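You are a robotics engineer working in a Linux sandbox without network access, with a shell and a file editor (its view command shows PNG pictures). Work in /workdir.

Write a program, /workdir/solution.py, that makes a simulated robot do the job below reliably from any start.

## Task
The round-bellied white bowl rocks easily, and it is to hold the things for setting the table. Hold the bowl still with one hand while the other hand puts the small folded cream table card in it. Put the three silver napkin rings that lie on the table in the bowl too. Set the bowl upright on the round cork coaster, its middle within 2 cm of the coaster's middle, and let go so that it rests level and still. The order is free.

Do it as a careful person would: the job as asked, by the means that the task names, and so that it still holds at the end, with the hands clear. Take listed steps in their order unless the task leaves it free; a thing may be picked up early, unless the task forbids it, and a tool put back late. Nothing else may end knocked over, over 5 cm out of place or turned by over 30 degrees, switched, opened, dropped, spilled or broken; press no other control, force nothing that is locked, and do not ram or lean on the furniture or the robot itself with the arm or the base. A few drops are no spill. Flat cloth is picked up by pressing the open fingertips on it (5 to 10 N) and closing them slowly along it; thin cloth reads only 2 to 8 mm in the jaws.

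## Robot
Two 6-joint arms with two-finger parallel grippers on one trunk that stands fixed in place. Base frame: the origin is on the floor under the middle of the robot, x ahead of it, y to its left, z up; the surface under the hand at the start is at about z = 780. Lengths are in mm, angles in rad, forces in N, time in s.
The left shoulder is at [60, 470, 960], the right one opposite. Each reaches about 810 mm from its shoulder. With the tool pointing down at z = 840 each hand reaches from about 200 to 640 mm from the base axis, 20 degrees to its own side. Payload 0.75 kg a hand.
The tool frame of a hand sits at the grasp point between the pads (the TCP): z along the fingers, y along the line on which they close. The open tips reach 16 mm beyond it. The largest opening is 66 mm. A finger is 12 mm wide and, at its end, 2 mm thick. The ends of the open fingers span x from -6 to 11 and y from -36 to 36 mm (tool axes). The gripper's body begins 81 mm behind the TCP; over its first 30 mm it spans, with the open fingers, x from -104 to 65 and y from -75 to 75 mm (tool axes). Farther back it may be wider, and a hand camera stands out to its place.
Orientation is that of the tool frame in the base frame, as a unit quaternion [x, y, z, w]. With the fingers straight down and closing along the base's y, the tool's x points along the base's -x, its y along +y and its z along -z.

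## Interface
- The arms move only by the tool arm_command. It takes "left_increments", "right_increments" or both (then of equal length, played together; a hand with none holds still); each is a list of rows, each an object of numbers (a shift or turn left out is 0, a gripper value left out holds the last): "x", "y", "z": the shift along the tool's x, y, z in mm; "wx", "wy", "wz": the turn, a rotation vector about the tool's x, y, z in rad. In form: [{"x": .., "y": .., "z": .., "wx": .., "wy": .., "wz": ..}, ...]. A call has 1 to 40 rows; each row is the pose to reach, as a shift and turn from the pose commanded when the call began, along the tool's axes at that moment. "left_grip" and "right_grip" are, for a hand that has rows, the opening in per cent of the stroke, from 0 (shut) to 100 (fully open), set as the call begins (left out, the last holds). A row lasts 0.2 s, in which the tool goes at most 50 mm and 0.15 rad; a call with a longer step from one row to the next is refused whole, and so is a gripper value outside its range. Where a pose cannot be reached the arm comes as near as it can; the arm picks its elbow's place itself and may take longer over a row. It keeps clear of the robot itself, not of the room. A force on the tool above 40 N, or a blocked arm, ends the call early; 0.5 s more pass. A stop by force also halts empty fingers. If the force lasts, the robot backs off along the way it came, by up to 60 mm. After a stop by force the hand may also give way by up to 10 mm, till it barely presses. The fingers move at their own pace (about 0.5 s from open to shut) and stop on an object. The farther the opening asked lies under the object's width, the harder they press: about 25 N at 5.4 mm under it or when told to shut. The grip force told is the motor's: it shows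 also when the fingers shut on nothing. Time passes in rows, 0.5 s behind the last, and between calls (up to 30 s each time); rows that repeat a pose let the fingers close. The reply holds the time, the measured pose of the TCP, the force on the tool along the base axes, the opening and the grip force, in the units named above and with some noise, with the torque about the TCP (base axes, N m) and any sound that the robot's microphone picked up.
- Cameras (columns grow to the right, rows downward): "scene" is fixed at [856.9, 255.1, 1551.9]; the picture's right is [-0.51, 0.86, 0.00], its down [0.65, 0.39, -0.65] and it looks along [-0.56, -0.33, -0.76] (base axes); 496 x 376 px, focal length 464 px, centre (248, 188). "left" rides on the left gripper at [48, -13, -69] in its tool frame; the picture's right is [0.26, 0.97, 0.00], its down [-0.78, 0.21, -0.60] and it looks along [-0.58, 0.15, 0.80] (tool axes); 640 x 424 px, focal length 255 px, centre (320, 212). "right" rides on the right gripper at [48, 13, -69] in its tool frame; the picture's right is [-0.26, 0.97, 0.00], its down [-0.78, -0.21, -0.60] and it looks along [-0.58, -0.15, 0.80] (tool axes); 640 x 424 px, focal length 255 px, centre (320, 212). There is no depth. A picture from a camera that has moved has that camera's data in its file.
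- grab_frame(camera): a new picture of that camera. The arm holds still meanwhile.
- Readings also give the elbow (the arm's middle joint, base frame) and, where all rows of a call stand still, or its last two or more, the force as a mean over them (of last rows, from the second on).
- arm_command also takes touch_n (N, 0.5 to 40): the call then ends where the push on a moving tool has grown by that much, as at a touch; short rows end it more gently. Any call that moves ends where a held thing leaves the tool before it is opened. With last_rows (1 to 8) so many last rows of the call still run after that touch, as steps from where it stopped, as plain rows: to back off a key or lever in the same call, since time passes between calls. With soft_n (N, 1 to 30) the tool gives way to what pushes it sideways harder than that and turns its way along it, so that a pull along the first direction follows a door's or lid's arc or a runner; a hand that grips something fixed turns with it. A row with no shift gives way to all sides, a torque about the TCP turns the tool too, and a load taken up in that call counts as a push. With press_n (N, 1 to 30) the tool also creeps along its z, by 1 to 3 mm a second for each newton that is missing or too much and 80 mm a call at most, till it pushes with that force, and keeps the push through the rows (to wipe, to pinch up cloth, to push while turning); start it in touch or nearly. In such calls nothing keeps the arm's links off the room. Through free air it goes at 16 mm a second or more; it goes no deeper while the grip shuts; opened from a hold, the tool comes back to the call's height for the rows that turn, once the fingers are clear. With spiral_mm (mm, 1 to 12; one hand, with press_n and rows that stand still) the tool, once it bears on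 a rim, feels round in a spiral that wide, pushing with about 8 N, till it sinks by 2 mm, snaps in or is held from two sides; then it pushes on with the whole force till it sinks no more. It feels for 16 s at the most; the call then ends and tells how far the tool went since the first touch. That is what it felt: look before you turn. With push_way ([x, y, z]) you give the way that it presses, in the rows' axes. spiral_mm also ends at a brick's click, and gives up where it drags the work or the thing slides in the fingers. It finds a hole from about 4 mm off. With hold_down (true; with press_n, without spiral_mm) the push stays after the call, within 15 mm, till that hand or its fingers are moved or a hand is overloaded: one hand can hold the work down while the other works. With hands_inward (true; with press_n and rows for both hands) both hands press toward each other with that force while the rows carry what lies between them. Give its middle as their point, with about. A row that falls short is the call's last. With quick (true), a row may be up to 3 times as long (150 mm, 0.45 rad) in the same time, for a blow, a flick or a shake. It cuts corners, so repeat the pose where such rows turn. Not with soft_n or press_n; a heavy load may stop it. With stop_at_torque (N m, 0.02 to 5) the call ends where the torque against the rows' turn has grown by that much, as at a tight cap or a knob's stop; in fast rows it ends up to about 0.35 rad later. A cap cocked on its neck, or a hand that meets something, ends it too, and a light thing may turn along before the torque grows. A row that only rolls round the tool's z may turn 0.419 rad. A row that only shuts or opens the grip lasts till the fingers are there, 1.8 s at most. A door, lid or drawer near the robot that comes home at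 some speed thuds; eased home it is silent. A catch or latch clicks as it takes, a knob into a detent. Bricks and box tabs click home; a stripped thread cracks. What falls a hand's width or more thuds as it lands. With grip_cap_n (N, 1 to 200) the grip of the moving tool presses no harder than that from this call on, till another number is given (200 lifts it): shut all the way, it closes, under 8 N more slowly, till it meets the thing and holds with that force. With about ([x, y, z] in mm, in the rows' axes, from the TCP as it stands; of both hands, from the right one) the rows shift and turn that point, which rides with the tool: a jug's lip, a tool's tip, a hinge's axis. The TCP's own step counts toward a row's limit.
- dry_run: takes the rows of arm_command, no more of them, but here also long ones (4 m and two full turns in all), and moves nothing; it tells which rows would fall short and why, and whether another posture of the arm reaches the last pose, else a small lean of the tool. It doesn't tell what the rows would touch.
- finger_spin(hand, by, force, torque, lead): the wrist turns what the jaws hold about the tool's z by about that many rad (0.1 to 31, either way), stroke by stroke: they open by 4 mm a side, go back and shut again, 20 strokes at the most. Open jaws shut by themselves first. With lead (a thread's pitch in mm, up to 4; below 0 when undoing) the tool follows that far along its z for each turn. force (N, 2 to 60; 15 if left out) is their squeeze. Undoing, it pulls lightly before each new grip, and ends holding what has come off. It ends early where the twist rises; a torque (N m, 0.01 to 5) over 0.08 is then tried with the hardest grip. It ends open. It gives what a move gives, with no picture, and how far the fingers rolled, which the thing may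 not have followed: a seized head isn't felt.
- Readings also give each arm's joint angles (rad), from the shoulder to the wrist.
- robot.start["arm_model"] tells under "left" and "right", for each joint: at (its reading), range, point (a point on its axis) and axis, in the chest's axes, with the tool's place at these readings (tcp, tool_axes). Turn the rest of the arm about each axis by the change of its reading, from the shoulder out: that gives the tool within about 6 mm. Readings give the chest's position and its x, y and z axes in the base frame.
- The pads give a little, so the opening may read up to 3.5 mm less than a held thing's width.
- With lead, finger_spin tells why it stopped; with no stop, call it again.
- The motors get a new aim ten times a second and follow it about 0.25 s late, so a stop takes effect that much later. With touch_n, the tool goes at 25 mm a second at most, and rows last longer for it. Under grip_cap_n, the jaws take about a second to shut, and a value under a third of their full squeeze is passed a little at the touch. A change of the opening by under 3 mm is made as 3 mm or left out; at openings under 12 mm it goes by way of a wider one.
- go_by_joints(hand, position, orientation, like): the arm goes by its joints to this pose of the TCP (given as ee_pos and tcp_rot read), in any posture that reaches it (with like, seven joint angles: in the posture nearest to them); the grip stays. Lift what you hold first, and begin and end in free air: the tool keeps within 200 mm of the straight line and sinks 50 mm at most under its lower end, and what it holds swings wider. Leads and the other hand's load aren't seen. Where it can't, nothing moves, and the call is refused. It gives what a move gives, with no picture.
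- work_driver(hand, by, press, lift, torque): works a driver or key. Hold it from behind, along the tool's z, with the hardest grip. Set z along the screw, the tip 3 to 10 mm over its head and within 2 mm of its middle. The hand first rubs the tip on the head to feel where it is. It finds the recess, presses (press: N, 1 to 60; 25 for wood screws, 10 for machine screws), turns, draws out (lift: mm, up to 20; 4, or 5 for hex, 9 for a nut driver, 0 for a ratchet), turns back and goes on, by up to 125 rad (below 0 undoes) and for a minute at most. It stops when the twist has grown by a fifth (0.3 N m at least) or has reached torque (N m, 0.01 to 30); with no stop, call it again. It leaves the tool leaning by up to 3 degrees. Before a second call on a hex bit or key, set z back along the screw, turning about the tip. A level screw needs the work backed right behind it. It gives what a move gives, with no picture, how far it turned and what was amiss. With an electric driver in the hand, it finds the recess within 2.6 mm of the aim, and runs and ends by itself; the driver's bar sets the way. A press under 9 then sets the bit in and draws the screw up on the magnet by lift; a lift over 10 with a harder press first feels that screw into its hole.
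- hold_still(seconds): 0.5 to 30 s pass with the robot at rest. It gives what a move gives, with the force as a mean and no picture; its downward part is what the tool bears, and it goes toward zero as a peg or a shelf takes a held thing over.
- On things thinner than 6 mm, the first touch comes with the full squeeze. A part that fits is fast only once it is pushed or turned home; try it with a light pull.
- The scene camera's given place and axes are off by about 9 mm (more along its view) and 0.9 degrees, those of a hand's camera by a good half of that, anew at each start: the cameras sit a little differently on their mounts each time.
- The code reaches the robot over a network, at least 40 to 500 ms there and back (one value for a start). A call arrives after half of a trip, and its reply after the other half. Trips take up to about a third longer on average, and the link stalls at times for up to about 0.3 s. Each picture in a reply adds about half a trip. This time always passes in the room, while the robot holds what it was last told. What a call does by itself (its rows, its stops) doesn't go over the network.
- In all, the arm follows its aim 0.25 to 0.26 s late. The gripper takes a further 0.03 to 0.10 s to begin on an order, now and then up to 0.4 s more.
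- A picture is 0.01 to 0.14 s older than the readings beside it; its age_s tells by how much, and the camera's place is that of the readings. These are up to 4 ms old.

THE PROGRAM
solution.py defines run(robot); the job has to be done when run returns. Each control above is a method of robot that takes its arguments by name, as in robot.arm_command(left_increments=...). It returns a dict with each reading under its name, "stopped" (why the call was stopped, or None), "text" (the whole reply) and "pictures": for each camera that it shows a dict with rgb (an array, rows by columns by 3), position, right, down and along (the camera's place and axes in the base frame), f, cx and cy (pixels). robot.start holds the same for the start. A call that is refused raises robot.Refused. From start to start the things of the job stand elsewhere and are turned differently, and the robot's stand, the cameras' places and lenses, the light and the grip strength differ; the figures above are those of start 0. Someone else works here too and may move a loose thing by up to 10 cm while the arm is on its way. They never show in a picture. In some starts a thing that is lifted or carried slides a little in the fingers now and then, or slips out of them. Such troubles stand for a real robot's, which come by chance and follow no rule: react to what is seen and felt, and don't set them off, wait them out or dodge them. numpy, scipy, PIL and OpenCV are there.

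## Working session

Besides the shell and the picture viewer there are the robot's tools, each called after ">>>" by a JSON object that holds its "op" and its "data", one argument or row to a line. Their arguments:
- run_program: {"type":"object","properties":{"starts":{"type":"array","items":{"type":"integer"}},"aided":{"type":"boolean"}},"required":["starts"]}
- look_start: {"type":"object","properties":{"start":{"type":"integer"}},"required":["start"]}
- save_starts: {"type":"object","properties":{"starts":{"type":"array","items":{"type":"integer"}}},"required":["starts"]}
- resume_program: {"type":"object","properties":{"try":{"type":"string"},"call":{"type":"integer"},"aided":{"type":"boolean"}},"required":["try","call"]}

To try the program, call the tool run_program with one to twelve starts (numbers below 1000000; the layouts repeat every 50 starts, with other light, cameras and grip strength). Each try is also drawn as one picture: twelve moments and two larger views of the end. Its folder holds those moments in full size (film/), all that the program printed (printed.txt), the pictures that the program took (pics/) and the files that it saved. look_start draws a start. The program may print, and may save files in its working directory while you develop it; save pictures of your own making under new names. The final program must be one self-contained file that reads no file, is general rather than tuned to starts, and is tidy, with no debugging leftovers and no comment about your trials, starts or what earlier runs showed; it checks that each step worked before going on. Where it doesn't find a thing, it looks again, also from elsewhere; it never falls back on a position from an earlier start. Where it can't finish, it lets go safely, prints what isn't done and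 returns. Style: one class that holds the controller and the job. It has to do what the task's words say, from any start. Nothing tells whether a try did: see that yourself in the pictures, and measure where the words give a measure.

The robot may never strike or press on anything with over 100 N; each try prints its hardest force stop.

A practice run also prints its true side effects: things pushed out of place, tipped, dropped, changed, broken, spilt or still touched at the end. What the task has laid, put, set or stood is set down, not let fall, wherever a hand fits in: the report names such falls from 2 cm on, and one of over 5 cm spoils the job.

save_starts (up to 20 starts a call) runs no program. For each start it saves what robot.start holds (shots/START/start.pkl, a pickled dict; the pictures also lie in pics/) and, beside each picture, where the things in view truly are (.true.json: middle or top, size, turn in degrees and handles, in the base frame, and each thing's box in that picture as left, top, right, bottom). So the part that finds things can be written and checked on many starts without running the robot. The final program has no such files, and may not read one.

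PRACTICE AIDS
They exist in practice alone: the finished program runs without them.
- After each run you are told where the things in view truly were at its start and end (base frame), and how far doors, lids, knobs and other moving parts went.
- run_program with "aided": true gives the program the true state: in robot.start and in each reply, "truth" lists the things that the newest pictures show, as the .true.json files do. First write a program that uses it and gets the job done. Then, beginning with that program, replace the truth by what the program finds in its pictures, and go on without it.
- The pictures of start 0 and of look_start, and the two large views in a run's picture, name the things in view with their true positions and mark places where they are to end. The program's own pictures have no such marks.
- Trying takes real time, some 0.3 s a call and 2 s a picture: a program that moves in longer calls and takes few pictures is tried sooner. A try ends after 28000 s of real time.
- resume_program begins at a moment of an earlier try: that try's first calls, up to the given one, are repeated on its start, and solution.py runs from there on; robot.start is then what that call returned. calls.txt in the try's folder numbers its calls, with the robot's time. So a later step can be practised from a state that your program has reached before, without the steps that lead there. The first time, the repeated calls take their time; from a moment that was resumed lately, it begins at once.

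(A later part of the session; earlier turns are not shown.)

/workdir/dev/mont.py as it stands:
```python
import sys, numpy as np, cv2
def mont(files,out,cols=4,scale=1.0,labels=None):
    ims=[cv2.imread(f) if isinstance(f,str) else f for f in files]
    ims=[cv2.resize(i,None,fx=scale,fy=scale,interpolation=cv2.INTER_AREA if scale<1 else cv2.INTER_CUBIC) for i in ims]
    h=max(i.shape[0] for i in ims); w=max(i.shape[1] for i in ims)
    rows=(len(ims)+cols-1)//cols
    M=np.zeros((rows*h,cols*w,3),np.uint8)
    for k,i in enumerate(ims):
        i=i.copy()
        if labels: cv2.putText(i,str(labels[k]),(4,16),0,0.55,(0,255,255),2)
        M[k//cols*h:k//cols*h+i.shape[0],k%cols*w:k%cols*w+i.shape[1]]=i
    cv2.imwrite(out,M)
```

```bash
cd /workdir; cat sol/c_vision.py; cat dev/v.py; ls runs/049_start158 runs/049_start158/pics | head -100
```

```text
# ---------------------------------------------------------------- pictures

def make_view(picture):
    """A picture's camera with three channels: brightness, red over blue, and green tinge."""
    rgb = np.asarray(picture["rgb"], np.float32)
    red, green, blue = np.log(cv2.GaussianBlur(rgb, (0, 0), 0.7) + 10).transpose(2, 0, 1)
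    tinge = cv2.GaussianBlur(green - 0.6 * red - 0.4 * blue, (0, 0), 1.0)
    return SimpleNamespace(
        place=np.array(picture["position"], float),
        axes=np.array([picture["right"], picture["down"], picture["along"]], float).T,
        focal=picture["f"], centre=np.array([picture["cx"], picture["cy"]]),
        pixels=np.dstack([(red + green + blue) / 3, red - blue, tinge,
                          cv2.dilate(rgb[..., 0], np.ones((3, 3))) < 252]).astype(np.float32))


def project(view, points):
    """Pixel positions of points, and the pixels per mm there."""
    local = (points - view.place) @ view.axes
    scale = view.focal / np.maximum(local[..., 2:], 1.0)
    return local[..., :2] * scale + view.centre, scale


def sample(view, uv):
    """The channels at pixel positions; NaN outside the picture and where it is masked."""
    flat = np.clip(uv, -9, 9999).astype(np.float32).reshape(-1, uv.shape[-2], 2)
    parts = [cv2.remap(view.pixels, flat[i:i + 30000], None, cv2.INTER_LINEAR,
                       borderValue=(np.nan,) * 4) for i in range(0, len(flat), 30000)]
    values = np.concatenate(parts).reshape(uv.shape[:-1] + (4,))
    return SimpleNamespace(bright=values[..., 0], warm=values[..., 1], green=values[..., 2],
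                           unclipped=values[..., 3])


def mask(view, points, margin=2):
    """Blank out the convex hull of points."""
    cover = np.zeros(view.pixels.shape[:2], np.uint8)
    uv = np.clip(project(view, points)[0], -9999, 9999)
    cv2.fillConvexPoly(cover, cv2.convexHull(uv.astype(np.int32)), 1)
    view.pixels[cv2.dilate(cover, np.ones((2 * margin + 1,) * 2, np.uint8)) > 0] = np.nan


def table_colour(view):
    """The channels' usual values on the bare table."""
    top = sample(view, project(view, grid(np.arange(270, 600, 8), np.arange(-440, 440, 8), [TABLE]))[0])
    wood = top.warm > np.nanpercentile(top.warm, 70) - 0.15
    clear = wood & (top.unclipped >= np.percentile(top.unclipped[wood], 95))
    return SimpleNamespace(bright=np.median(top.bright[wood]), warm=np.median(top.warm[clear]),
                           green=np.median(top.green[clear]))


def trace(view, points, tangents):
    """An outline in the picture: pixel positions, outward normals and pixels per mm."""
    uv, scale = project(view, points)
    along = project(view, points + 0.5 * tangents)[0] - uv
    along /= np.linalg.norm(along, axis=-1, keepdims=True) + 1e-9
    return uv, along[..., ::-1] * [-1, 1], scale


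# Each of these tells how well a pixel fits a thing's outline: 1 or more is a clear fit.

def finger_edge(view, uv, out, scale):
    return (sample(view, uv - 1.2 * out).bright - sample(view, uv + 1.2 * out).bright) / 0.4


def ring_edge(view, uv, out, scale):
    """The ring's polished lip is a thin colourless line between reflections of the table."""
    step = np.maximum(2.0, 1.7 * scale) * out
    inner, a, b, c, outer = (sample(view, uv + k * step) for k in (-1, -0.3, 0, 0.3, 1))
    return (np.minimum(inner.warm, outer.warm) - (a.warm + 2 * b.warm + c.warm) / 4) / 0.08


def far_ring_edge(view, uv, out, scale):
    """From afar a ring is a dark hole with a lighter lip."""
    inner, lip, outer = (sample(view, uv + k * scale * out) for k in (-7, 0, 12))
    dark = (np.minimum(lip.bright, outer.bright + 0.15) - inner.bright) / 0.25
    grey = (np.minimum(inner.warm, outer.warm + 0.03) - lip.warm) / 0.08
    wood = (outer.green > view.table.green - 0.05) & (outer.bright > view.table.bright - 0.8)
    return (np.clip(dark, -1, 1) + np.clip(grey, -1, 1)) / 2 * wood


def bowl_edge(view, uv, out, scale):
    """The bowl's lip is white, and whiter than whatever lies behind it."""
    inner, outer = sample(view, uv - 1.5 * out), sample(view, uv + 1.5 * out)
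    step = np.maximum(outer.warm - inner.warm, 0) + 0.5 * (inner.bright - outer.bright)
    return step / 0.2 * (inner.bright > view.table.bright - 0.6) * (inner.warm < view.table.warm - 0.1)


def coaster_edge(view, uv, out, scale):
    """Cork is more orange than the table all the way in, and speckled."""
    step = np.maximum(1.5, 1.5 * scale) * out
    inner, outer = ([sample(view, uv + side * k * step) for k in (1, 2, 3)] for side in (-1, 1))
    rise = np.min([pixel.warm for pixel in inner], 0) - np.max([pixel.warm for pixel in outer], 0)
    rise = 0.5 * rise + 0.5 * (inner[0].warm - outer[0].warm)
    return rise / 0.13 * (inner[1].green > view.table.green - 0.05) * (inner[1].warm > view.table.warm + 0.08)


def card_edge(view, uv, out, scale):
    """The card is a shade greener than the table, and its edges are sharp."""
    inner, outer = sample(view, uv - 1.7 * out), sample(view, uv + 1.7 * out)
    behind = np.where(outer.unclipped > 0.5, outer.green, view.table.green)
    tinge = (inner.green - behind) / 0.04 * inner.unclipped
    sharp = (abs(inner.bright - outer.bright) + abs(inner.warm - outer.warm)) / 0.25
    return (0.7 * np.clip(tinge, 0, 2) + 0.5 * np.minimum(sharp, 1)) * like_paper(view, inner)


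def like_paper(view, pixel):
    return ((pixel.green > view.table.green + 0.012) & (pixel.bright > view.table.bright - 0.8)
            & (pixel.warm < view.table.warm + 0.15))


def paper_near(view, places):
    """Whether there is any card colour at a card's height over each place."""
    core = places[:, None] + np.outer((25, 35, 45), UP)
    return like_paper(view, sample(view, project(view, core)[0])).any(1)


def card_outline(view, place, corners, count=8):
    """The parts of the card's edges that have card on one side only in this view."""
    leaves = project(view, place + corners)[0].astype(np.float32)[LEAVES]

    def covered(pixel):
        return any(cv2.pointPolygonTest(leaf, tuple(pixel.tolist()), False) > 0 for leaf in leaves)

    points, tangents = [], []
    for a, b in (0, 1), (1, 2), (2, 3), (3, 0), (1, 4), (4, 5), (5, 0):
        along = (corners[b] - corners[a]) / np.linalg.norm(corners[b] - corners[a])
        line = corners[a] + np.linspace(0.1, 0.9, count)[:, None] * (corners[b] - corners[a])
        for point, pixel, out in zip(line, *trace(view, place + line, along)[:2]):
            side = covered(pixel - 2 * out) - covered(pixel + 2 * out)
            if side:
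                points.append(point)
                tangents.append(side * along)
    return np.array(points).reshape(-1, 3), np.array(tangents).reshape(-1, 3)


def rate(view, outline, edge, places):
    """How much of an outline shows at each of the places (0 to 1)."""
    points, tangents = outline
    fits = edge(view, *trace(view, places[:, None] + points, tangents))
    seen = np.isfinite(fits).sum(1)
    return np.clip(np.nan_to_num(fits), 0, 1).sum(1) / np.maximum(seen, 0.5 * len(points))


def peaks(places, scores, count, spacing):
    """Indices of the best places, no two of them nearer than spacing."""
    scores, best = scores.copy(), []
    while len(best) < count and scores.max(initial=0) > 0:
        best.append(scores.argmax())
        scores[apart(places, places[best[-1]]) < spacing] = 0
    return best


def refine(view, outline, edge, place, start, slack):
    """Shift and turn an outline from start onto the picture's edges; slack is its spread about place.

    Gives the new place, the turn, the share of the outline seen and the share of that which fits.
    """
    points, tangents = outline
    middle = points.mean(0)
    change, slack = np.r_[start - place, 0, 0, 0], np.asarray(slack, float)

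    def placed(by, local=points):
        return place + middle + by[:3] + (local - middle) @ turn(by[3:]).T

    for reach in (8, 6, 4, 3, 2):
        uv, out, scale = trace(view, placed(change), tangents @ turn(change[3:]).T)
        steps = np.arange(-reach, reach + 0.1, 0.5)
        fits = edge(view, uv[:, None] + steps[:, None] * out[:, None], out[:, None], scale[:, None])
        seen = np.isfinite(fits[:, len(steps) // 2])
        fits = np.nan_to_num(fits, nan=-1)
        best = fits.argmax(1)
        found = (fits.max(1) > 0.3) & (best > 0) & (best < len(steps) - 1)
        goals = uv + steps[best, None] * out
        for _ in range(3):
            now = project(view, placed(change))[0]
            errors = ((goals - now) * out).sum(1)
            slopes = np.stack([((project(view, placed(change + nudge))[0] - now) * out).sum(1) / nudge.sum()
                               for nudge in np.diag([0.1] * 3 + [0.001] * 3)], 1)
            weights = found / (1 + (errors / max(0.8, reach / 4)) ** 2) ** 2
            change += np.linalg.solve(slopes.T @ (slopes * weights[:, None]) + np.diag(slack ** -2),
                                      slopes.T @ (weights * errors) - change / slack ** 2)
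    good = np.clip(fits.max(1), 0, 1) * (found & (abs(errors) < 1.2))
    return SimpleNamespace(place=placed(change, np.zeros(3)), turn=turn(change[3:]), seen=seen.mean(),
                           quality=good.sum() / max(seen.sum(), 0.25 * len(seen)))


def outline_of(view, thing):
    """What to look for: a thing's outline about its place, and the test for its edge."""
    if thing.kind == "card":
        return card_outline(view, thing.place, card_corners(thing.lying) @ thing.axes.T), card_edge
    if thing.kind == "bowl":
        return circle(BOWL_RADIUS - 0.5, BOWL_HEIGHT - 1), bowl_edge
    if thing.kind == "coaster":
        points, tangents = circle(COASTER_RADIUS, 0, 48)
        points[points @ (view.place - thing.place) < 0, 2] = COASTER_HEIGHT
        return (points, tangents), coaster_edge
    points, tangents = circle(RING_RADIUS - 2, RING_HEIGHT, 48)
    return (points @ thing.axes.T, tangents @ thing.axes.T), ring_edge


def lying_ring_among(view, places):
    """A ring on its side mirrors the room, so it shows as a patch greyer than the wood all round it."""
    inner, outer = (sample(view, project(view, places[:, None] + RING_RADIUS * UP + offsets)[0]).warm
                    for offsets in (patch(0 * UP, 20, 4), circle(38, 0, 24)[0]))
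    wood = np.minimum(np.percentile(np.nan_to_num(outer), 10, axis=1, keepdims=True), view.table.warm + 0.05)
    scores = (inner < wood - 0.06).mean(1)
    best = (scores > scores.max() - 0.03) & (apart(places, places[scores.argmax()]) < RING_RADIUS)
    return SimpleNamespace(place=places[best].mean(0), axes=np.eye(3), seen=1.0, quality=scores.max())


def seek(view, thing, reach, spin=0.0, allowed=None):
    """The best fit for a thing within reach of its place and spin of its turn, or None."""
    scale = project(view, thing.place + 30 * UP)[1][0]
    heights = (-18, -9, 0, 9, 18) if thing.kind == "bowl" and reach > 20 else (-8, 0, 8)
    places = patch(thing.place, reach, np.clip(1.6 / scale, 1.2, 3.0), heights)
    if allowed is not None:
        places = places[allowed(places)]
    if thing.kind == "card" and reach > 50 and len(places):
        places = places[paper_near(view, places)]
    if not len(places):
        return None
    if thing.kind == "ring" and thing.lying:
        return lying_ring_among(view, places[places[:, 2] == thing.place[2]])
    turns = [turn(angle * UP) @ thing.axes for angle in np.linspace(-spin, spin, int(spin / (5 * DEG)) + 1)]
    scores = []
    for axes in turns:
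        (points, tangents), edge = outline_of(view, moved(thing, axes=axes))
        scores.append(rate(view, (points[::2], tangents[::2]), edge, places))
    scores, fits = np.array(scores), []
    tilt = 0.02 if thing.kind == "ring" or reach < 20 else 0.05
    slack = [reach / 3] * 2 + [min(reach / 3, 12), tilt, tilt, 0.1 if spin else 0.001]
    for i in peaks(places, scores.max(0), 4, 8):
        guess = moved(thing, places[i], turns[scores[:, i].argmax()])
        fit = refine(view, *outline_of(view, guess), thing.place, guess.place, slack)
        fit.axes = fit.turn @ guess.axes
        fits.append(fit)
    return max(fits, key=lambda fit: fit.quality * min(fit.seen + 0.3, 1), default=None)


def shows_ring(view, place):
    """Whether a ring's edges break up the smooth inside of the bowl at a place."""
    uv, scale = project(view, patch(place, 20, 2))
    edges = np.max([abs(sample(view, uv + 2 * scale * way).bright + sample(view, uv - 2 * scale * way).bright
                        - 2 * sample(view, uv).bright) for way in np.eye(2)], 0)
    return (edges > 0.15).sum() > 0.2 * max(np.isfinite(edges).sum(), 0.3 * len(edges))


def shows_card(view, bowl):
    """Whether part of the bowl's mouth is cream rather than white or silver."""
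    inside = sample(view, project(view, patch(bowl.place + BOWL_HEIGHT * UP, BOWL_RADIUS - 7, 3))[0])
    cream = inside.green - view.table.green + 0.2 * (inside.warm - view.table.warm)
    return (cream > 0.012).sum() > 0.1 * max(np.isfinite(cream).sum(), 0.3 * len(cream))


def coaster_under(view, bowl):
    """The coaster's place, from the part of its edge that shows under the bowl, or None."""
    mask(view, carried(frame_of(bowl), body(bowl)), 3)
    coaster = make_thing("coaster", on_table(bowl.place))
    places = patch(coaster.place, 50, 1.5)
    scores = rate(view, *outline_of(view, coaster), places)
    return places[scores.argmax()] if scores.max() > 0.22 else None
# v.py RUN "[idx]" cols scale : pictures of a try with the fits drawn in
import sys,pickle,cv2,glob,numpy as np; sys.path.insert(0,'/workdir/dev')
from mont import mont
ims=[];lab=[]
for run in sorted(glob.glob(f'/workdir/runs/{sys.argv[1]}')):
  L=pickle.load(open(run+'/log2.pkl','rb')); n=len(L)
  for i in eval(sys.argv[2]):
    if i>=n: continue
    l=L[i]; im=cv2.imdecode(l['pic']['rgb'],1)[:,:,::-1].copy()
    for k,q,uv in l['fits']:
        for u in np.clip(uv,-99,9999): cv2.circle(im,(int(u[0]),int(u[1])),1,(0,255,0) if q>.5 else (0,0,255),-1)
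    ims.append(im); lab.append(f"{run.split('start')[-1]}#{i%n} "+' '.join(f'{k[:2]}{q:.2f}' for k,q,_ in l['fits']))
mont(ims,'/workdir/dev/m.png',int(sys.argv[3]) if len(sys.argv)>3 else 5,float(sys.argv[4]) if len(sys.argv)>4 else .5,lab)
runs/049_start158:
calls.txt
film
film.png
log2.pkl
pics
printed.txt
solution.py
trace.txt

runs/049_start158/pics:
000_left.json
000_left.png
000_right.json
000_right.png
000_scene.json
000_scene.png
001_left.json
001_left.png
002_right.json
002_right.png
006_right.json
006_right.png
008_right.json
008_right.png
012_left.json
012_left.png
015_left.json
015_left.png
017_left.json
017_left.png
021_left.json
021_left.png
023_left.json
023_left.png
040_right.json
040_right.png
042_right.json
042_right.png
060_right.json
060_right.png
063_right.json
063_right.png
073_scene.json
073_scene.png
076_scene.json
076_scene.png
079_right.json
079_right.png
082_right.json
082_right.png
089_right.json
089_right.png
091_right.json
091_right.png
095_scene.json
095_scene.png
098_scene.json
098_scene.png
099_right.json
099_right.png
104_left.json
104_left.png
106_left.json
106_left.png
114_left.json
114_left.png
116_left.json
116_left.png
120_scene.json
120_scene.png
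123_scene.json
123_scene.png
124_left.json
124_left.png
127_left.json
127_left.png
129_left.json
129_left.png
137_left.json
137_left.png
139_left.json
139_left.png
142_scene.json
142_scene.png
150_right.json
150_right.png
155_left.json
155_left.png
157_left.json
157_left.png
172_right.json
172_right.png
174_right.json
174_right.png
179_left.json
179_left.png
182_left.json
182_left.png
188_left.json
```

```bash
cd /workdir; cat runs/049_start158/printed.txt; sed -n 100,175p runs/049_start158/trace.txt | cut -c1-200; python dev/v.py 049_start158 "[41,42,45,46,47,48,49,53]" 4 0.6
```

```text
c120 Mishap: the left hand stopped: out of reach.
c163 Mishap: the card slipped out of the left hand.
  94.9 c 62       cmd r 6 [ 338. -183.  903.] o 66.1 F [12. 11. -3.]
  97.1 c 63       cmd r 3 [ 339. -183.  882.] o 66.1 F [2. 2. 6.]
  98.3 c 64     seek #15 ring 35 q0.92 s1.00 [ 332. -186.  777.] d [-3. -1. -3.] tilt [ 0. -0.] 0.1s
  98.3 c 65       cmd r 5 [ 336. -184.  825.] o 66.1 F [ 1. -1.  5.]
 100.0 c 66     seek #16 ring 15 q0.90 s1.00 [ 331. -186.  780.] d [-2.  0. -0.] tilt [ 0. -1.] 0.0s
 100.0 c 67       cmd r 5 [ 334. -183.  797.] o 66.1 F [ 2.  3. 16.]
 101.8 c 68       cmd r 2 [ 334. -183.  797.] o 65.8 F [-6. -1. 26.]
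 102.8 c 69       cmd r 5 [ 342. -190.  797.] o 43.4 F [ -6. -16.  22.]
 104.6 c 69 lift right
 104.6 c 70       cmd r 6 [ 337. -192.  822.] o 43.4 F [ -1.   1. -10.]
 106.4 c 71       cmd r 7 [ 318. -133.  891.] o 43.4 F [ -2.  -2. -10.]
 108.4 c 72     seek #17 bowl 40 q0.92 s0.57 [374. -30. 782.] d [ 14. -10.   2.] tilt [0. 1.] 0.2s
 108.4 c 73       cmd r 11 [367. -31. 843.] o 43.4 F [3. 4. 5.]
 111.5 c 74     seek #18 bowl 20 q0.80 s0.57 [374. -30. 780.] d [3. 0. 0.] tilt [0. 0.] 0.0s
 111.5 c 75       cmd r 6 [368. -31. 815.] o 43.4 F [ -8. -11.   8.]
 113.4 c 76       cmd r 2 [368. -30. 814.] o 43.4 F [ 4.  7. 18.]
 114.4 c 77   TRUE before ring bowl [366. -29. 814.] tilt 0 ring[ -2. -10. 802.]t0
 114.4 c 77 let_go right
 114.4 c 78       cmd r 5 [368. -29. 814.] o 53.5 F [-0. -0.  0.]
 116.9 c 79       cmd r 10 [370. -30. 908.] o 53.5 F [ -1.  -2. -10.]
 119.5 c 80   TRUE after bowl [366. -29. 814.] tilt 0 ring[ -1. -10. 802.]t0
 119.5 c 81     seek #21 bowl 25 q0.96 s0.72 [372. -30. 780.] d [-1. -1.  0.] tilt [ 0. -1.] 0.1s
 119.5 c 81      shows_ring True
 119.5 c 81 put_ring ring[365. 205.]
 119.5 c 81 take ring[365. 205.]
 119.5 c 82       cmd r 13 [ 294. -421.  982.] o 53.5 F [11.  4.  0.]
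 123.2 c 83       cmd l 8 [366. 206. 929.] o 66.1 F [-9.  9. -1.]
 125.4 c 84       cmd l 3 [369. 204. 897.] o 66.1 F [ 2. -1.  6.]
 126.5 c 85     seek #22 ring 35 q0.90 s1.00 [362. 211. 780.] d [-2.  5.  0.] tilt [ 0. -0.] 0.1s
 126.5 c 86       cmd l 5 [364. 208. 846.] o 66.1 F [ 2. -1.  6.]
 128.3 c 87     seek #23 ring 15 q0.85 s1.00 [364. 211. 780.] d [1. 0. 0.] tilt [ 0. -0.] 0.0s
 128.3 c 88       cmd l 5 [365. 207. 810.] o 66.1 F [ 2. -2.  5.]
 130.1 c 89       cmd l 2 [365. 209. 809.] o 66.1 F [ 3. -4.  4.]
 131.0 c 90       cmd l 5 [365. 209. 809.] o 44.2 F [ 2. -4.  5.]
 132.8 c 90 lift left
 132.8 c 91       cmd l 5 [362. 211. 834.] o 44.2 F [ 1. -1. -9.]
 134.4 c 92       cmd l 2 [358. 212. 840.] o 43.7 F [ -0.  -1. -10.]
 135.4 c 93       cmd l 8 [345.  96. 900.] o 43.7 F [ 1.  2. -6.]
 137.6 c 94     seek #24 bowl 40 q0.94 s0.24 [359. -33. 783.] d [-15.  -4.   3.] tilt [0. 0.] 0.2s
 137.6 c 95       cmd l 12 [386. -48. 878.] o 43.7 F [ 2. -4.  6.]
 140.9 c 96     seek #25 bowl 20 q0.87 s0.25 [359. -31. 782.] d [1. 2. 2.] tilt [ 1. -1.] 0.0s
 140.9 c 97       cmd l 6 [386. -47. 845.] o 43.7 F [ 1. -4.  5.]
 142.9 c 98       cmd l 2 [388. -44. 839.] o 43.7 F [-1.  2.  5.]
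 143.8 c 99   TRUE before ring bowl [366. -29. 814.] tilt 0 ring[ -7. -10. 802.]t0 ring[ 22.  23. 824.]t25
 143.8 c 99 let_go left
 143.8 c100       cmd l 5 [388. -45. 839.] o 52.6 F [ 0. -2.  3.]
 145.7 c101       cmd l 10 [375. -36. 934.] o 52.6 F [ 1. -2. -8.]
 148.3 c102   TRUE after bowl [366. -29. 814.] tilt 0 ring[ -7. -10. 802.]t0 ring[ 23.  24. 820.]t25
 148.3 c103     seek #28 bowl 25 q0.91 s0.56 [360. -30. 780.] d [-1. -0. -0.] tilt [ 0. -0.] 0.1s
 148.3 c103      shows_ring True
 148.3 c103 put_ring ring[604. 122.]
 148.3 c103 take ring[604. 122.]
 148.3 c104       cmd l 8 [524. 139. 891.] o 65.5 F [ 13. -11.  -3.]
 150.8 c105       cmd l 3 [546. 136. 878.] o 65.5 F [-11.   8.   4.]
 152.0 c106     seek #29 ring 35 q1.00 s1.00 [602. 131. 778.] d [-2. 10. -2.] tilt [-2.  0.] 0.1s
 152.0 c107       cmd l 5 [577. 134. 839.] o 65.5 F [-13.  11.   3.]
 153.8 c108     seek #30 ring 15 q1.00 s1.00 [602. 129. 779.] d [ 1.  1. -1.] tilt [-0.  0.] 0.0s
 153.8 c109       cmd l 5 [598. 130. 811.] o 65.5 F [-14.  10.   4.]
 155.6 c110       cmd l 5 [599. 130. 811.] o 44.0 F [-12.  12.   4.]
 157.3 c110 lift left
 157.3 c111       cmd l 5 [594. 131. 824.] o 44.0 F [10. -7. -8.]
 158.9 c112       cmd l 4 [591. 133. 876.] o 44.0 F [-1.  1. -9.]
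 160.3 c113       cmd l 25 [314.  80. 906.] o 44.0 F [ 10. -12.  -5.]
 165.9 c114     seek #31 bowl 40 q1.00 s0.56 [363. -36. 785.] d [ 2. -7.  5.] tilt [ 2. -0.] 0.1s
 165.9 c115       cmd l 10 [378.  -3. 880.] o 43.4 F [ 3. -3.  5.]
 168.8 c116     seek #32 bowl 20 q0.92 s0.68 [365. -32. 781.] d [1. 1. 1.] tilt [0. 0.] 0.0s
 168.8 c117       cmd l 7 [379.  -6. 854.] o 43.4 F [10. -9. 15.]
 170.9 c118       cmd l 3 [380.  -6. 854.] o 43.4 F [ 6. -5. 18.]
 172.1 c119   TRUE before ring bowl [366. -29. 814.] tilt 0 ring[ -7. -10. 802.]t0 ring[ 24.  23. 820.]t25 ring[-23.  24. 836.]t18
 172.1 c119 let_go left
 172.1 c120       cmd l 5 [380.  -6. 854.] o 53.5 F [-2.  2. -1.] left hand out of reach, approached as far as the arm can: row 1 (row 1: the arm can't take that pose from this posture; short by 0.0 m
 173.6 c120 PRINT Mishap: the left hand stopped: out of reach.
 173.6 c120 free_hands
 173.6 c121       cmd l 5 [380.  -6. 854.] o 53.5 F [-2.  3. -0.]
 175.2 c122       cmd l 8 [384.  30. 902.] o 53.5 F [ 4. -6. -6.]
 177.4 c122 track_down ring[365. -32.]
```

View /workdir/dev/m.png

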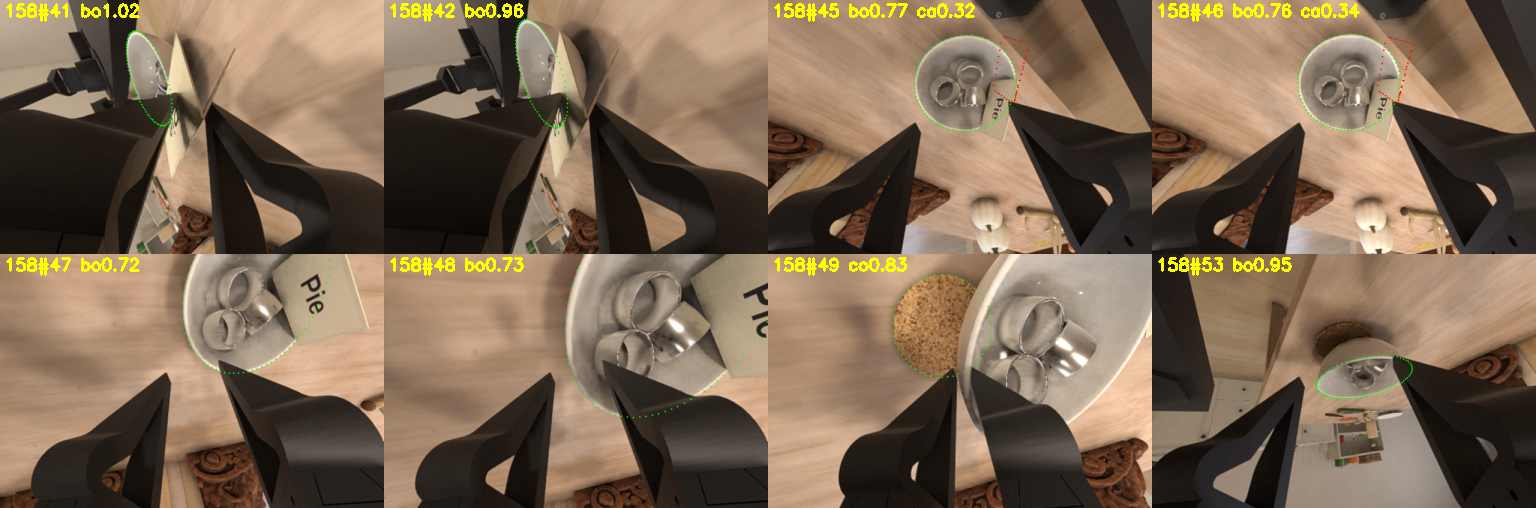

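```bash
cd /workdir; cat dev/hook.py; cat dev/t34.py; cat dev/t35.py; cat dev/ed.py; cat build.sh; cat dev/x_nudge.py
```

```text
# ==== dev hook
import pickle, time, traceback
np.set_printoptions(precision=0, suppress=True, linewidth=200)
LOG = []; TRACE = []; _job = []
def _say(*a): TRACE.append(f"{_job[0].reading.get('clock', 0):6.1f} c{_calls[0]:3d} " + " ".join(map(str, a)))
_calls = [0]
class _Robot:
    def __init__(s, r): s.r = r; s.start = r.start; s.Refused = r.Refused
    def __getattr__(s, n):
        f = getattr(s.r, n)
        def g(**k):
            out = f(**k); _calls[0] += 1
            if n == 'grab_frame':
                j = _job[0]; c = k['camera']; p = out['pictures'][c]
                LOG.append(dict(cam=c, call=_calls[0], pic={**p, 'rgb': cv2.imencode('.png', np.asarray(p['rgb']))[1]}, truth=out.get('truth'), fits=[], r={a: b for a, b in j.reading.items() if a not in ('pictures', 'truth')}, hands={h.name: pickle.loads(pickle.dumps(SimpleNamespace(**{**vars(h), 'view': None}))) for h in j.hands}))
            elif n == 'arm_command':
                h = 'left' if 'left_increments' in k else 'right'
                ex = [l for l in out['text'].split('\n') if not l.startswith(('left_', 'right_', 'clock', 'chest')) and 'allow' not in l and 'so far' not in l]
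                _say('      cmd', h[0], len(k[h + '_increments']), np.array(out[h + '_ee_pos']), 'o', out[h + '_opening'], 'F', np.array(out[h + '_contact_force']), *ex)
            return out
        return g
def _wrap(name):
    f = getattr(BowlFiller, name)
    def g(s, *a, **k):
        _say(name, *[getattr(x, 'name', None) or f"{x.kind}{x.place[:2]}" for x in a if isinstance(x, SimpleNamespace)])
        return f(s, *a, **k)
    setattr(BowlFiller, name, g)
for _n in HOOKED: _wrap(_n)
_seek = seek
def seek(view, thing, reach, *a, **k):
    t = time.process_time(); f = _seek(view, thing, reach, *a, **k)
    if f is None: _say('    seek', thing.kind, reach, 'none'); return f
    ol = outline_of(view, moved(thing, f.place, f.axes))[0][0]
    if thing.kind in ('bowl', 'coaster'): ol = ol @ f.turn.T
    if LOG: LOG[-1]['fits'].append((thing.kind, f.quality, project(view, f.place + ol)[0] if len(ol) else np.zeros((0, 2))))
    _say('    seek', f'#{len(LOG) - 1}', thing.kind + 'L' * thing.lying, reach, f'q{f.quality:.2f} s{f.seen:.2f}', f.place, 'd', f.place - thing.place, 'tilt', np.cross(f.axes[:, 2], UP)[:2] / DEG, f'{time.process_time() - t:.1f}s')
    return f
def _note(f):
    def g(view, x):
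        r = f(view, x); _say('    ', f.__name__, r, *([x.place] if f.__name__ == 'coaster_under' else [])); return r
    return g
shows_ring, shows_card, coaster_under = map(_note, (shows_ring, shows_card, coaster_under))
_cal = BowlFiller.calibrate
def _c(s, h): r = _cal(s, h); _say('calibrate', r); return r
BowlFiller.calibrate = _c
_let_go = BowlFiller.let_go
def _lg(s, hand, *a):
    def st(tag):
        T = s.robot.grab_frame(camera='scene').get('truth')
        if not any(t['name'] == 'cereal bowl' for t in T or ()): return
        b = [t for t in T if t['name'] == 'cereal bowl'][0]; R = turn(-bearing(s.bowl.axes[:, 0]) * UP); c = np.array(b['centre']) * [1, 1, 0]
        _say('  TRUE', tag, 'bowl', np.array(b['centre']), 'tilt', b['tilt'], *[f"{t['name'][-4:]}{R @ (np.array(t['centre']) - c)}t{t['tilt']}" for t in T if t['name'] in ('napkin ring', 'table card') and apart(np.array(t['centre']), c) < 85])
    into = AIDED and (hand.load is s.bowl or apart(s.where(hand)[:3, 3], s.bowl.place) < 70)
    if into: st('before ' + hand.load.kind)
    _let_go(s, hand, *a)
    if into: st('after')
BowlFiller.let_go = _lg
_print = print
def print(*a):
    if not str(a[0]).startswith('Done'): _say('PRINT', *a); _print(f'c{_calls[0]}', *a)
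def run(robot):
    global AIDED; AIDED = bool(robot.start.get('truth'))
    j = BowlFiller(_Robot(robot)); _job.append(j)
    try: MAIN(j)
    except Exception: _print(traceback.format_exc()[-700:])
    finally:
        pickle.dump(LOG, open('log2.pkl', 'wb')); open('trace.txt', 'w').write('\n'.join(TRACE) + '\n')
# bowl views with/without card: features
import sys,pickle,glob,re,numpy as np,cv2
src=''.join(open(f'/workdir/sol/{n}.py').read() for n in 'a_head b_shapes c_vision d_job'.split()); exec(src)
out=[]
for d in sorted(glob.glob('/workdir/runs/0[234][2-9]_*')):
    try: L=pickle.load(open(d+'/log2.pkl','rb'))
    except Exception: continue
    for i,l in enumerate(L):
        if l['cam']=='scene' or not l.get('truth') or 'hands' not in l: continue
        F=[f for f in l['fits'] if f[0]=='bowl' and f[1]>.8 and len(f[2])]
        h=l['hands'][l['cam']]
        if not F or h.load is not None: continue
        uv=F[0][2]; ins=((uv>0)&(uv<[640,424])).all(1).mean()
        T=l['truth']; b=[t for t in T if t['name']=='cereal bowl']
        if ins<.95 or not b: continue
        c=[t for t in T if t['name']=='table card' and apart(t['centre'],b[0]['centre'])<60]
        p={**l['pic'],'rgb':cv2.imdecode(l['pic']['rgb'],1)}; v=make_view(p); r=l['r']; n=l['cam']
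        tool=pose(r[n+'_ee_pos'],Rotation.from_quat(r[n+'_tcp_rot']).as_matrix())
        v.place=v.place+v.axes@h.mount[0]; v.axes=v.axes@h.mount[1]
        for s in(-1,1): mask(v,carried(tool,finger_points(r[n+'_opening'],s)))
        BowlFiller.tilt_view(v,tool[:3,3],h.lean); v.table=table_colour(v)
        m=uv.mean(0); cov=np.zeros((424,640),np.uint8); cv2.fillConvexPoly(cov,cv2.convexHull((m+.9*(uv-m)).astype(np.int32)),1)
        px=v.pixels[cov>0]; px=px[np.isfinite(px[:,0])]
        if len(px)<.6*cov.sum(): continue
        x0,y0=np.maximum(uv.min(0).astype(int)-5,0); x1,y1=uv.max(0).astype(int)+5
        out.append(dict(run=d.split('/')[-1],i=i,cam=n,card=bool(c),rings=sum(t['name']=='napkin ring' and apart(t['centre'],b[0]['centre'])<60 for t in T),px=px[::3],table=v.table,im=cv2.resize(p['rgb'][y0:y1,x0:x1],(110,110))))
pickle.dump(out,open('/tmp/bowlviews.pkl','wb')); print(len(out),sum(o['card'] for o in out))
import pickle,numpy as np,cv2
O=[o for o in pickle.load(open('/tmp/bowlviews.pkl','rb')) if o['card'] or o['rings']>=2]
for o in O:
    b,w,g,u=o['px'].T; t=o['table']; cream=(g-t.green+.2*(w-t.warm))>.012
    o['cream']=cream.mean(); o['clip']=(u<.5).mean(); o['either']=(cream|(u<.5)).mean()
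    o['mix']=(cream|((u<.5)&((u<.5).mean()<.5))).mean()
for k in('cream','either','mix'):
    print(k,'card',np.round(sorted(o[k] for o in O if o['card'])[:8],2),'none',np.round(sorted(o[k] for o in O if not o['card'])[-10:],2))
print(sum(not o['card'] for o in O), sorted({o['run'][9:] for o in O if not o['card']}))
S=sorted([o for o in O if not o['card']],key=lambda o:-o['either'])[:10]
for o in S: o['im']=o['im'][:,:,::-1].copy(); cv2.putText(o['im'],f"{o['cream']:.2f} {o['clip']:.2f}",(2,12),0,.4,(0,0,255),1); cv2.putText(o['im'],o['run'][9:]+o['cam'][0],(2,106),0,.4,(255,0,0),1)
cv2.imwrite('/workdir/dev/m.png',np.hstack([o['im'] for o in S]))
A,B,C,D='sol/a_head.py','sol/b_shapes.py','sol/c_vision.py','sol/d_job.py'
def sub(f,a,b):
    s=open(f).read(); assert s.count(a)==1,(f,a,s.count(a)); open(f,'w').write(s.replace(a,b))
def between(f,a,b,new):
    s=open(f).read(); assert s.count(a)==1,(f,a,s.count(a)); i=s.index(a); j=s.index(b,i+1) if b else len(s); open(f,'w').write(s[:i]+new+s[j:])
#!/bin/bash
# build.sh [final | extra.py]
cd /workdir; cat sol/[a-d]_*.py > solution.py
if [ "$1" != final ]; then
python - >> solution.py <<'P'
import re
s=open('/workdir/sol/d_job.py').read()
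names=[n for n in re.findall(r'    def (\w+)',s) if n in 'look_round find take lift let_go set_down put_aside clear_away bring_bowl put_ring put_card set_on_coaster free_hands track_down inspect nudge'.split()]
print(f'\nHOOKED = {names}\nMAIN = lambda j: j.run()')
P
cat dev/hook.py >> solution.py; [ -n "$1" ] && cat $1 >> solution.py
fi
python -c "import ast;ast.parse(open('/workdir/solution.py').read())"
def _truth(j,name,near):
    t=[t for t in j.robot.grab_frame(camera='scene')['truth'] if t['name']==name]
    t=min(t,key=lambda t:apart(t['centre'],near)); return f"{np.array(t['centre'])} y{t['yaw']:.0f} t{t['tilt']}"
def _try(j,th,name):
    for _ in range(2):
        try:
            for o in j.obstacles():
                if not o.sure: j.track_down(o)
            j.get_clear(); a=_truth(j,name,th.place); h,F,c=j.best_push(th); j.nudge(th); j.get_clear()
            _print(th.kind,th.lying,h.name,round(c),(F[1]-F[0])[:2,3],a,'->',_truth(j,name,th.place)); return
        except RuntimeError as e: _print(e); j.free_hands()
def MAIN(s):
    s.get_ready()
    _try(s,s.loose[0],'napkin ring'); _try(s,s.card,'table card'); s.track_down(s.card)
    rng=np.random.default_rng(int(abs(s.robot.start['left_ee_pos'][2])*10))
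    h=s.take(s.card); s.lift(h)
    for _ in range(1500):
        F=pose([rng.uniform(330,480),rng.uniform(60,200),855],pointing_down(rng.uniform(-3.1,3.1))@turn([rng.choice([-1,1])*78*DEG,0,0]))
        if s.strain(h,F[None],50)[0]<35 and .5<s.bend(h,F)<1.9 and min(apart(o.place,F[:3,3]) for o in s.obstacles([s.card]))>95: break
    else: return
    s.travel(h,shifted(F,40*UP)); s.move(h,F)
    h.load=None; s.set_grip(h,80); s.move(h,shifted(F,70*UP)); s.card.place=on_table(F[:3,3]); s.card.sure=False; s.park(h)
    _try(s,s.card,'table card'); _try(s,s.card,'table card')
```

```bash
cd /workdir; grep -l "card slipped" runs/*/printed.txt | wc -l; ls runs | wc -l; for f in $(grep -l "card slipped" runs/0[3-9]*/printed.txt); do d=$(dirname $f); echo "== $d"; grep -B1 "PRINT Mishap: the card slipped" $d/trace.txt | grep cmd | cut -c1-70; grep -A12 "PRINT Mishap: the card slipped" $d/trace.txt | grep "TRUE" | cut -c1-100 | head -2; done 2>/dev/null | head -120
```

```text
51
191
== runs/031_start51
 197.3 c132       cmd l 7 [353.  86. 929.] o 0.0 F [-13.  11.   2.]
 199.4 c133   TRUE before bowl bowl [363. -13. 814.] tilt 1 ring[-18.  20. 817.]t55 ring[ 30.  17. 8
 203.5 c136   TRUE after bowl [363. -13. 814.] tilt 0 ring[-19.  21. 816.]t55 ring[ 29.  17. 819.]t2
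== runs/031_start52
 200.5 c119       cmd l 5 [332.  50. 915.] o 0.0 F [-12.  11.   2.]
 251.6 c145       cmd l 4 [370.  95. 842.] o 0.2 F [-6.  7. -2.] stopp
 216.7 c128   TRUE before bowl bowl [338. -21. 814.] tilt 0 ring[ 23.  25. 819.]t27 ring[ -5. -11. 8
== runs/031_start54
 196.3 c128       cmd l 5 [357.  33. 923.] o 0.0 F [-18.  14.   1.]
 211.0 c137   TRUE before bowl bowl [374. -42. 814.] tilt 0 ring[-26.  26. 825.]t29 ring[ -4. -11. 8
== runs/031_start60
 191.2 c114       cmd l 7 [351.  84. 929.] o 0.0 F [-13.  12.   2.]
 198.7 c117   TRUE before bowl bowl [360. -12. 814.] tilt 0 ring[-26.  26. 825.]t26 ring[ 26.  23. 8
 203.3 c120   TRUE after bowl [360. -12. 814.] tilt 0 ring[-25.  26. 825.]t26 ring[ 26.  23. 820.]t2
== runs/031_start66
 201.3 c134       cmd l 4 [339.  19. 913.] o 0.0 F [-17.  15.   2.]
 207.4 c137   TRUE before bowl bowl [349. -33. 814.] tilt 0 card[-23.   1. 850.]t100 ring[-20.  17. 
 212.2 c140   TRUE after bowl [349. -32. 814.] tilt 0 card[-22.   1. 850.]t99 ring[-20.  17. 815.]t5
== runs/031_start69
 178.9 c114       cmd l 7 [348.  86. 927.] o 0.0 F [-12.  10.   2.]
 185.8 c117   TRUE before bowl bowl [351. -17. 814.] tilt 0 ring[-24.  25. 822.]t28 ring[ 25.  23. 8
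 190.2 c120   TRUE after bowl [351. -17. 814.] tilt 0 ring[-24.  25. 822.]t27 ring[ 25.  23. 820.]t3
== runs/031_start73
 177.4 c114       cmd l 4 [340.  50. 922.] o 0.0 F [-13.  11.   1.] he
 184.2 c117   TRUE before bowl bowl [352. -22. 814.] tilt 0 ring[-25.  26. 825.]t23 ring[ 25.  24. 8
 188.7 c120   TRUE after bowl [352. -22. 814.] tilt 0 ring[-25.  26. 825.]t23 ring[ 25.  24. 820.]t2
== runs/031_start82
 194.6 c141       cmd l 4 [354.  56. 923.] o 0.0 F [-15.  13.   1.]
 200.2 c144   TRUE before bowl bowl [358. -13. 814.] tilt 0 ring[-25.  25. 824.]t22 ring[ -1. -11. 8
 204.2 c147   TRUE after bowl [358. -13. 814.] tilt 0 ring[-25.  25. 824.]t21 ring[ -1. -11. 802.]t1
== runs/033_start70
 190.6 c109       cmd l 20 [358. 165. 886.] o 0.0 F [-2.  2.  1.] stop
 284.6 c155       cmd l 3 [384. -11. 872.] o 11.0 F [ 0. -0. -0.] stop
 291.7 c158   TRUE before bowl bowl [391. -28. 814.] tilt 0 card[ -1. -13. 839.]t87 ring[-23.  25. 8
 297.2 c161   TRUE after bowl [391. -28. 814.] tilt 0 card[ -1. -13. 839.]t87 ring[-24.  26. 823.]t1
== runs/033_start81
 137.4 c102       cmd l 23 [409. 160. 900.] o 0.0 F [-2.  1.  1.] stop
 249.2 c169       cmd l 7 [365. 107. 925.] o 0.6 F [-7.  3. -1.] stopp
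 255.2 c172   TRUE before bowl bowl [372. -17. 814.] tilt 0 ring[ 31.  16. 820.]t27 ring[-20.  29. 8
 259.2 c175   TRUE after bowl [372. -17. 814.] tilt 0 ring[ 31.  16. 820.]t27 ring[-21.  30. 826.]t3
== runs/035_start54
 232.0 c153       cmd l 12 [322. 173. 857.] o 0.0 F [-1. -0. -1.] stop
== runs/037_start105
== runs/037_start106
== runs/037_start107
== runs/037_start109
== runs/037_start111
== runs/037_start112
== runs/038_start107
== runs/038_start111
== runs/038_start36
== runs/038_start62
== runs/039_start113
 182.5 c125       cmd l 11 [355.  12. 900.] o 5.9 F [ 1. -1. -1.] stop
 190.0 c128   TRUE before bowl bowl [377. -23. 814.] tilt 0 card[  5. -36. 850.]t66 ring[-25.  25. 8
 194.2 c131   TRUE after bowl [377. -23. 814.] tilt 0 card[  5. -36. 850.]t66 ring[-24.  26. 822.]t2
== runs/039_start116
 194.0 c127       cmd l 15 [435. 136. 876.] o 0.0 F [0. 0. 0.] stopped
 200.1 c130   TRUE before bowl bowl [352. -23. 814.] tilt 0 ring[-23.  17. 816.]t59 ring[ 27.  21. 8
 204.5 c133   TRUE after bowl [352. -23. 814.] tilt 0 ring[-22.  17. 816.]t59 ring[ 27.  21. 819.]t2
== runs/039_start119
 168.8 c110       cmd l 11 [349.   3. 891.] o 0.0 F [ 8. -6.  1.] stop
 177.5 c113   TRUE before bowl bowl [356. -21. 814.] tilt 0 card[ -5.  -7. 842.]t84 ring[-24.  26. 8
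 181.8 c116   TRUE after bowl [356. -21. 814.] tilt 0 card[ -5.  -8. 842.]t84 ring[-24.  26. 824.]t1
== runs/041_start113
== runs/042_start119
 157.7 c102       cmd l 24 [356. 184. 894.] o 0.3 F [-6.  2. -0.] stop
 220.3 c137       cmd l 12 [375.  83. 904.] o 11.2 F [-2. -0. -1.] sto
 166.0 c105   TRUE before bowl bowl [357. -17. 814.] tilt 0 ring[-22.  27. 823.]t27 ring[ 28.  22. 8
 170.3 c108   TRUE after bowl [357. -17. 814.] tilt 0 ring[-22.  27. 823.]t26 ring[ 28.  22. 822.]t3
== runs/042_start122
 163.5 c104       cmd l 14 [406. 119. 907.] o 0.0 F [ 7. -3.  1.] stop
 217.4 c134       cmd l 9 [430. 114. 854.] o 0.0 F [ 3. -3.  1.] stopp
 171.1 c107   TRUE before bowl bowl [360. -50. 814.] tilt 0 ring[ -3. -12. 802.]t0 ring[ 26.  24. 82
 175.7 c110   TRUE after bowl [360. -50. 814.] tilt 0 ring[ -3. -12. 802.]t0 ring[ 26.  24. 820.]t28
== runs/042_start124
 208.0 c132       cmd l 5 [407. 115. 839.] o 7.8 F [ 3. -3.  1.] stopp
 214.5 c135   TRUE before bowl bowl [353. -18. 814.] tilt 0 ring[-28.  27. 824.]t43 ring[ 24.  26. 8
 218.9 c138   TRUE after bowl [353. -18. 814.] tilt 0 ring[-28.  27. 824.]t43 ring[ 24.  26. 820.]t2
== runs/043_start127
 250.7 c157       cmd l 14 [371. 152. 890.] o 0.0 F [-2.  0.  0.] stop
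 510.6 c308       cmd l 15 [423. 151. 929.] o 0.0 F [ 2. -1.  1.] stop
 772.0 c456       cmd l 5 [370. 199. 860.] o 0.0 F [-3.  3. -1.] stopp
 890.1 c524       cmd l 15 [382. 192. 884.] o 0.3 F [-4.  1. -1.] stop
1028.2 c607       cmd l 14 [423. 141. 930.] o 0.0 F [ 2. -0.  0.] stop
1303.9 c762       cmd l 15 [424. 136. 939.] o 0.0 F [-4.  1. -1.] stop
1516.9 c884       cmd l 15 [403. 131. 898.] o 0.5 F [ 0. -0.  1.] stop
1660.6 c966       cmd l 14 [424. 136. 940.] o 0.0 F [ 4. -2.  0.] stop
1697.9 c985       cmd l 5 [367. 155. 861.] o 0.0 F [-3.  4. -1.] stopp
1896.3 c1098       cmd l 6 [370. 168. 838.] o 15.4 F [-4.  3. -1.] sto
2017.0 c1166       cmd l 14 [382. 157. 890.] o 0.0 F [-4.  2. -2.] sto
2099.4 c1215       cmd l 15 [377. 170. 882.] o 0.0 F [-7.  3. -1.] sto
 256.9 c160   TRUE before bowl bowl [369. -20. 814.] tilt 0 ring[-17.  30. 823.]t24 ring[ -4. -11. 8
 261.3 c163   TRUE after bowl [369. -20. 814.] tilt 0 ring[-17.  30. 824.]t24 ring[ -4. -11. 802.]t0
== runs/043_start129
  55.1 c 30       cmd l 16 [435.  91. 891.] o 0.0 F [ 4. -4.  1.] stop
== runs/043_start132
 168.7 c107       cmd l 3 [427. 112. 929.] o 0.0 F [ 3. -1.  1.] stopp
 175.6 c110   TRUE before bowl bowl [367. -24. 814.] tilt 0 ring[-22.  16. 815.]t57 ring[ -4. -11. 8
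 180.2 c113   TRUE after bowl [367. -24. 814.] tilt 0 ring[-22.  16. 815.]t57 ring[ -4. -11. 802.]t0
== runs/045_start19
== runs/045_start28
== runs/047_start137
 205.9 c139       cmd l 4 [376. -23. 868.] o 13.8 F [-2.  2.  0.] stop
 211.9 c142   TRUE before bowl bowl [365. -23. 814.] tilt 0 card[ -2. -11. 839.]t88 ring[-21.  29. 8
 216.1 c145   TRUE after bowl [365. -23. 814.] tilt 0 card[ -2. -11. 839.]t88 ring[-21.  29. 823.]t2
== runs/047_start139
 255.1 c151       cmd l 14 [405. 125. 880.] o 3.8 F [ 8. -6.  1.] stop
 308.5 c180       cmd l 14 [413. 125. 892.] o 0.0 F [ 5. -4.  1.] stop
 363.7 c209       cmd l 12 [459. 112. 927.] o 0.0 F [-5.  2. -0.] stop
 261.3 c154   TRUE before bowl bowl [345. -41. 814.] tilt 0 ring[ 26.  21. 819.]t27 ring[ -4. -11. 8
 266.1 c157   TRUE after bowl [345. -41. 814.] tilt 0 ring[ 27.  22. 819.]t27 ring[ -4. -11. 802.]t0
== runs/047_start150
 191.9 c123       cmd l 15 [433. 129. 898.] o 0.0 F [-8.  5. -2.] stop
 199.1 c126   TRUE before bowl bowl [368. -19. 814.] tilt 0 ring[-26.  17. 817.]t49 ring[ 24.  25. 8
 203.8 c129   TRUE after bowl [368. -19. 814.] tilt 0 ring[-25.  16. 817.]t49 ring[ 24.  25. 819.]t3
== runs/048_start125
 219.5 c135       cmd l 14 [471. 135. 928.] o 0.0 F [-1.  0. -0.] stop
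 227.2 c138   TRUE before bowl bowl [357. -18. 814.] tilt 0 ring[ 26.  23. 823.]t26 ring[  1. -13. 8
```

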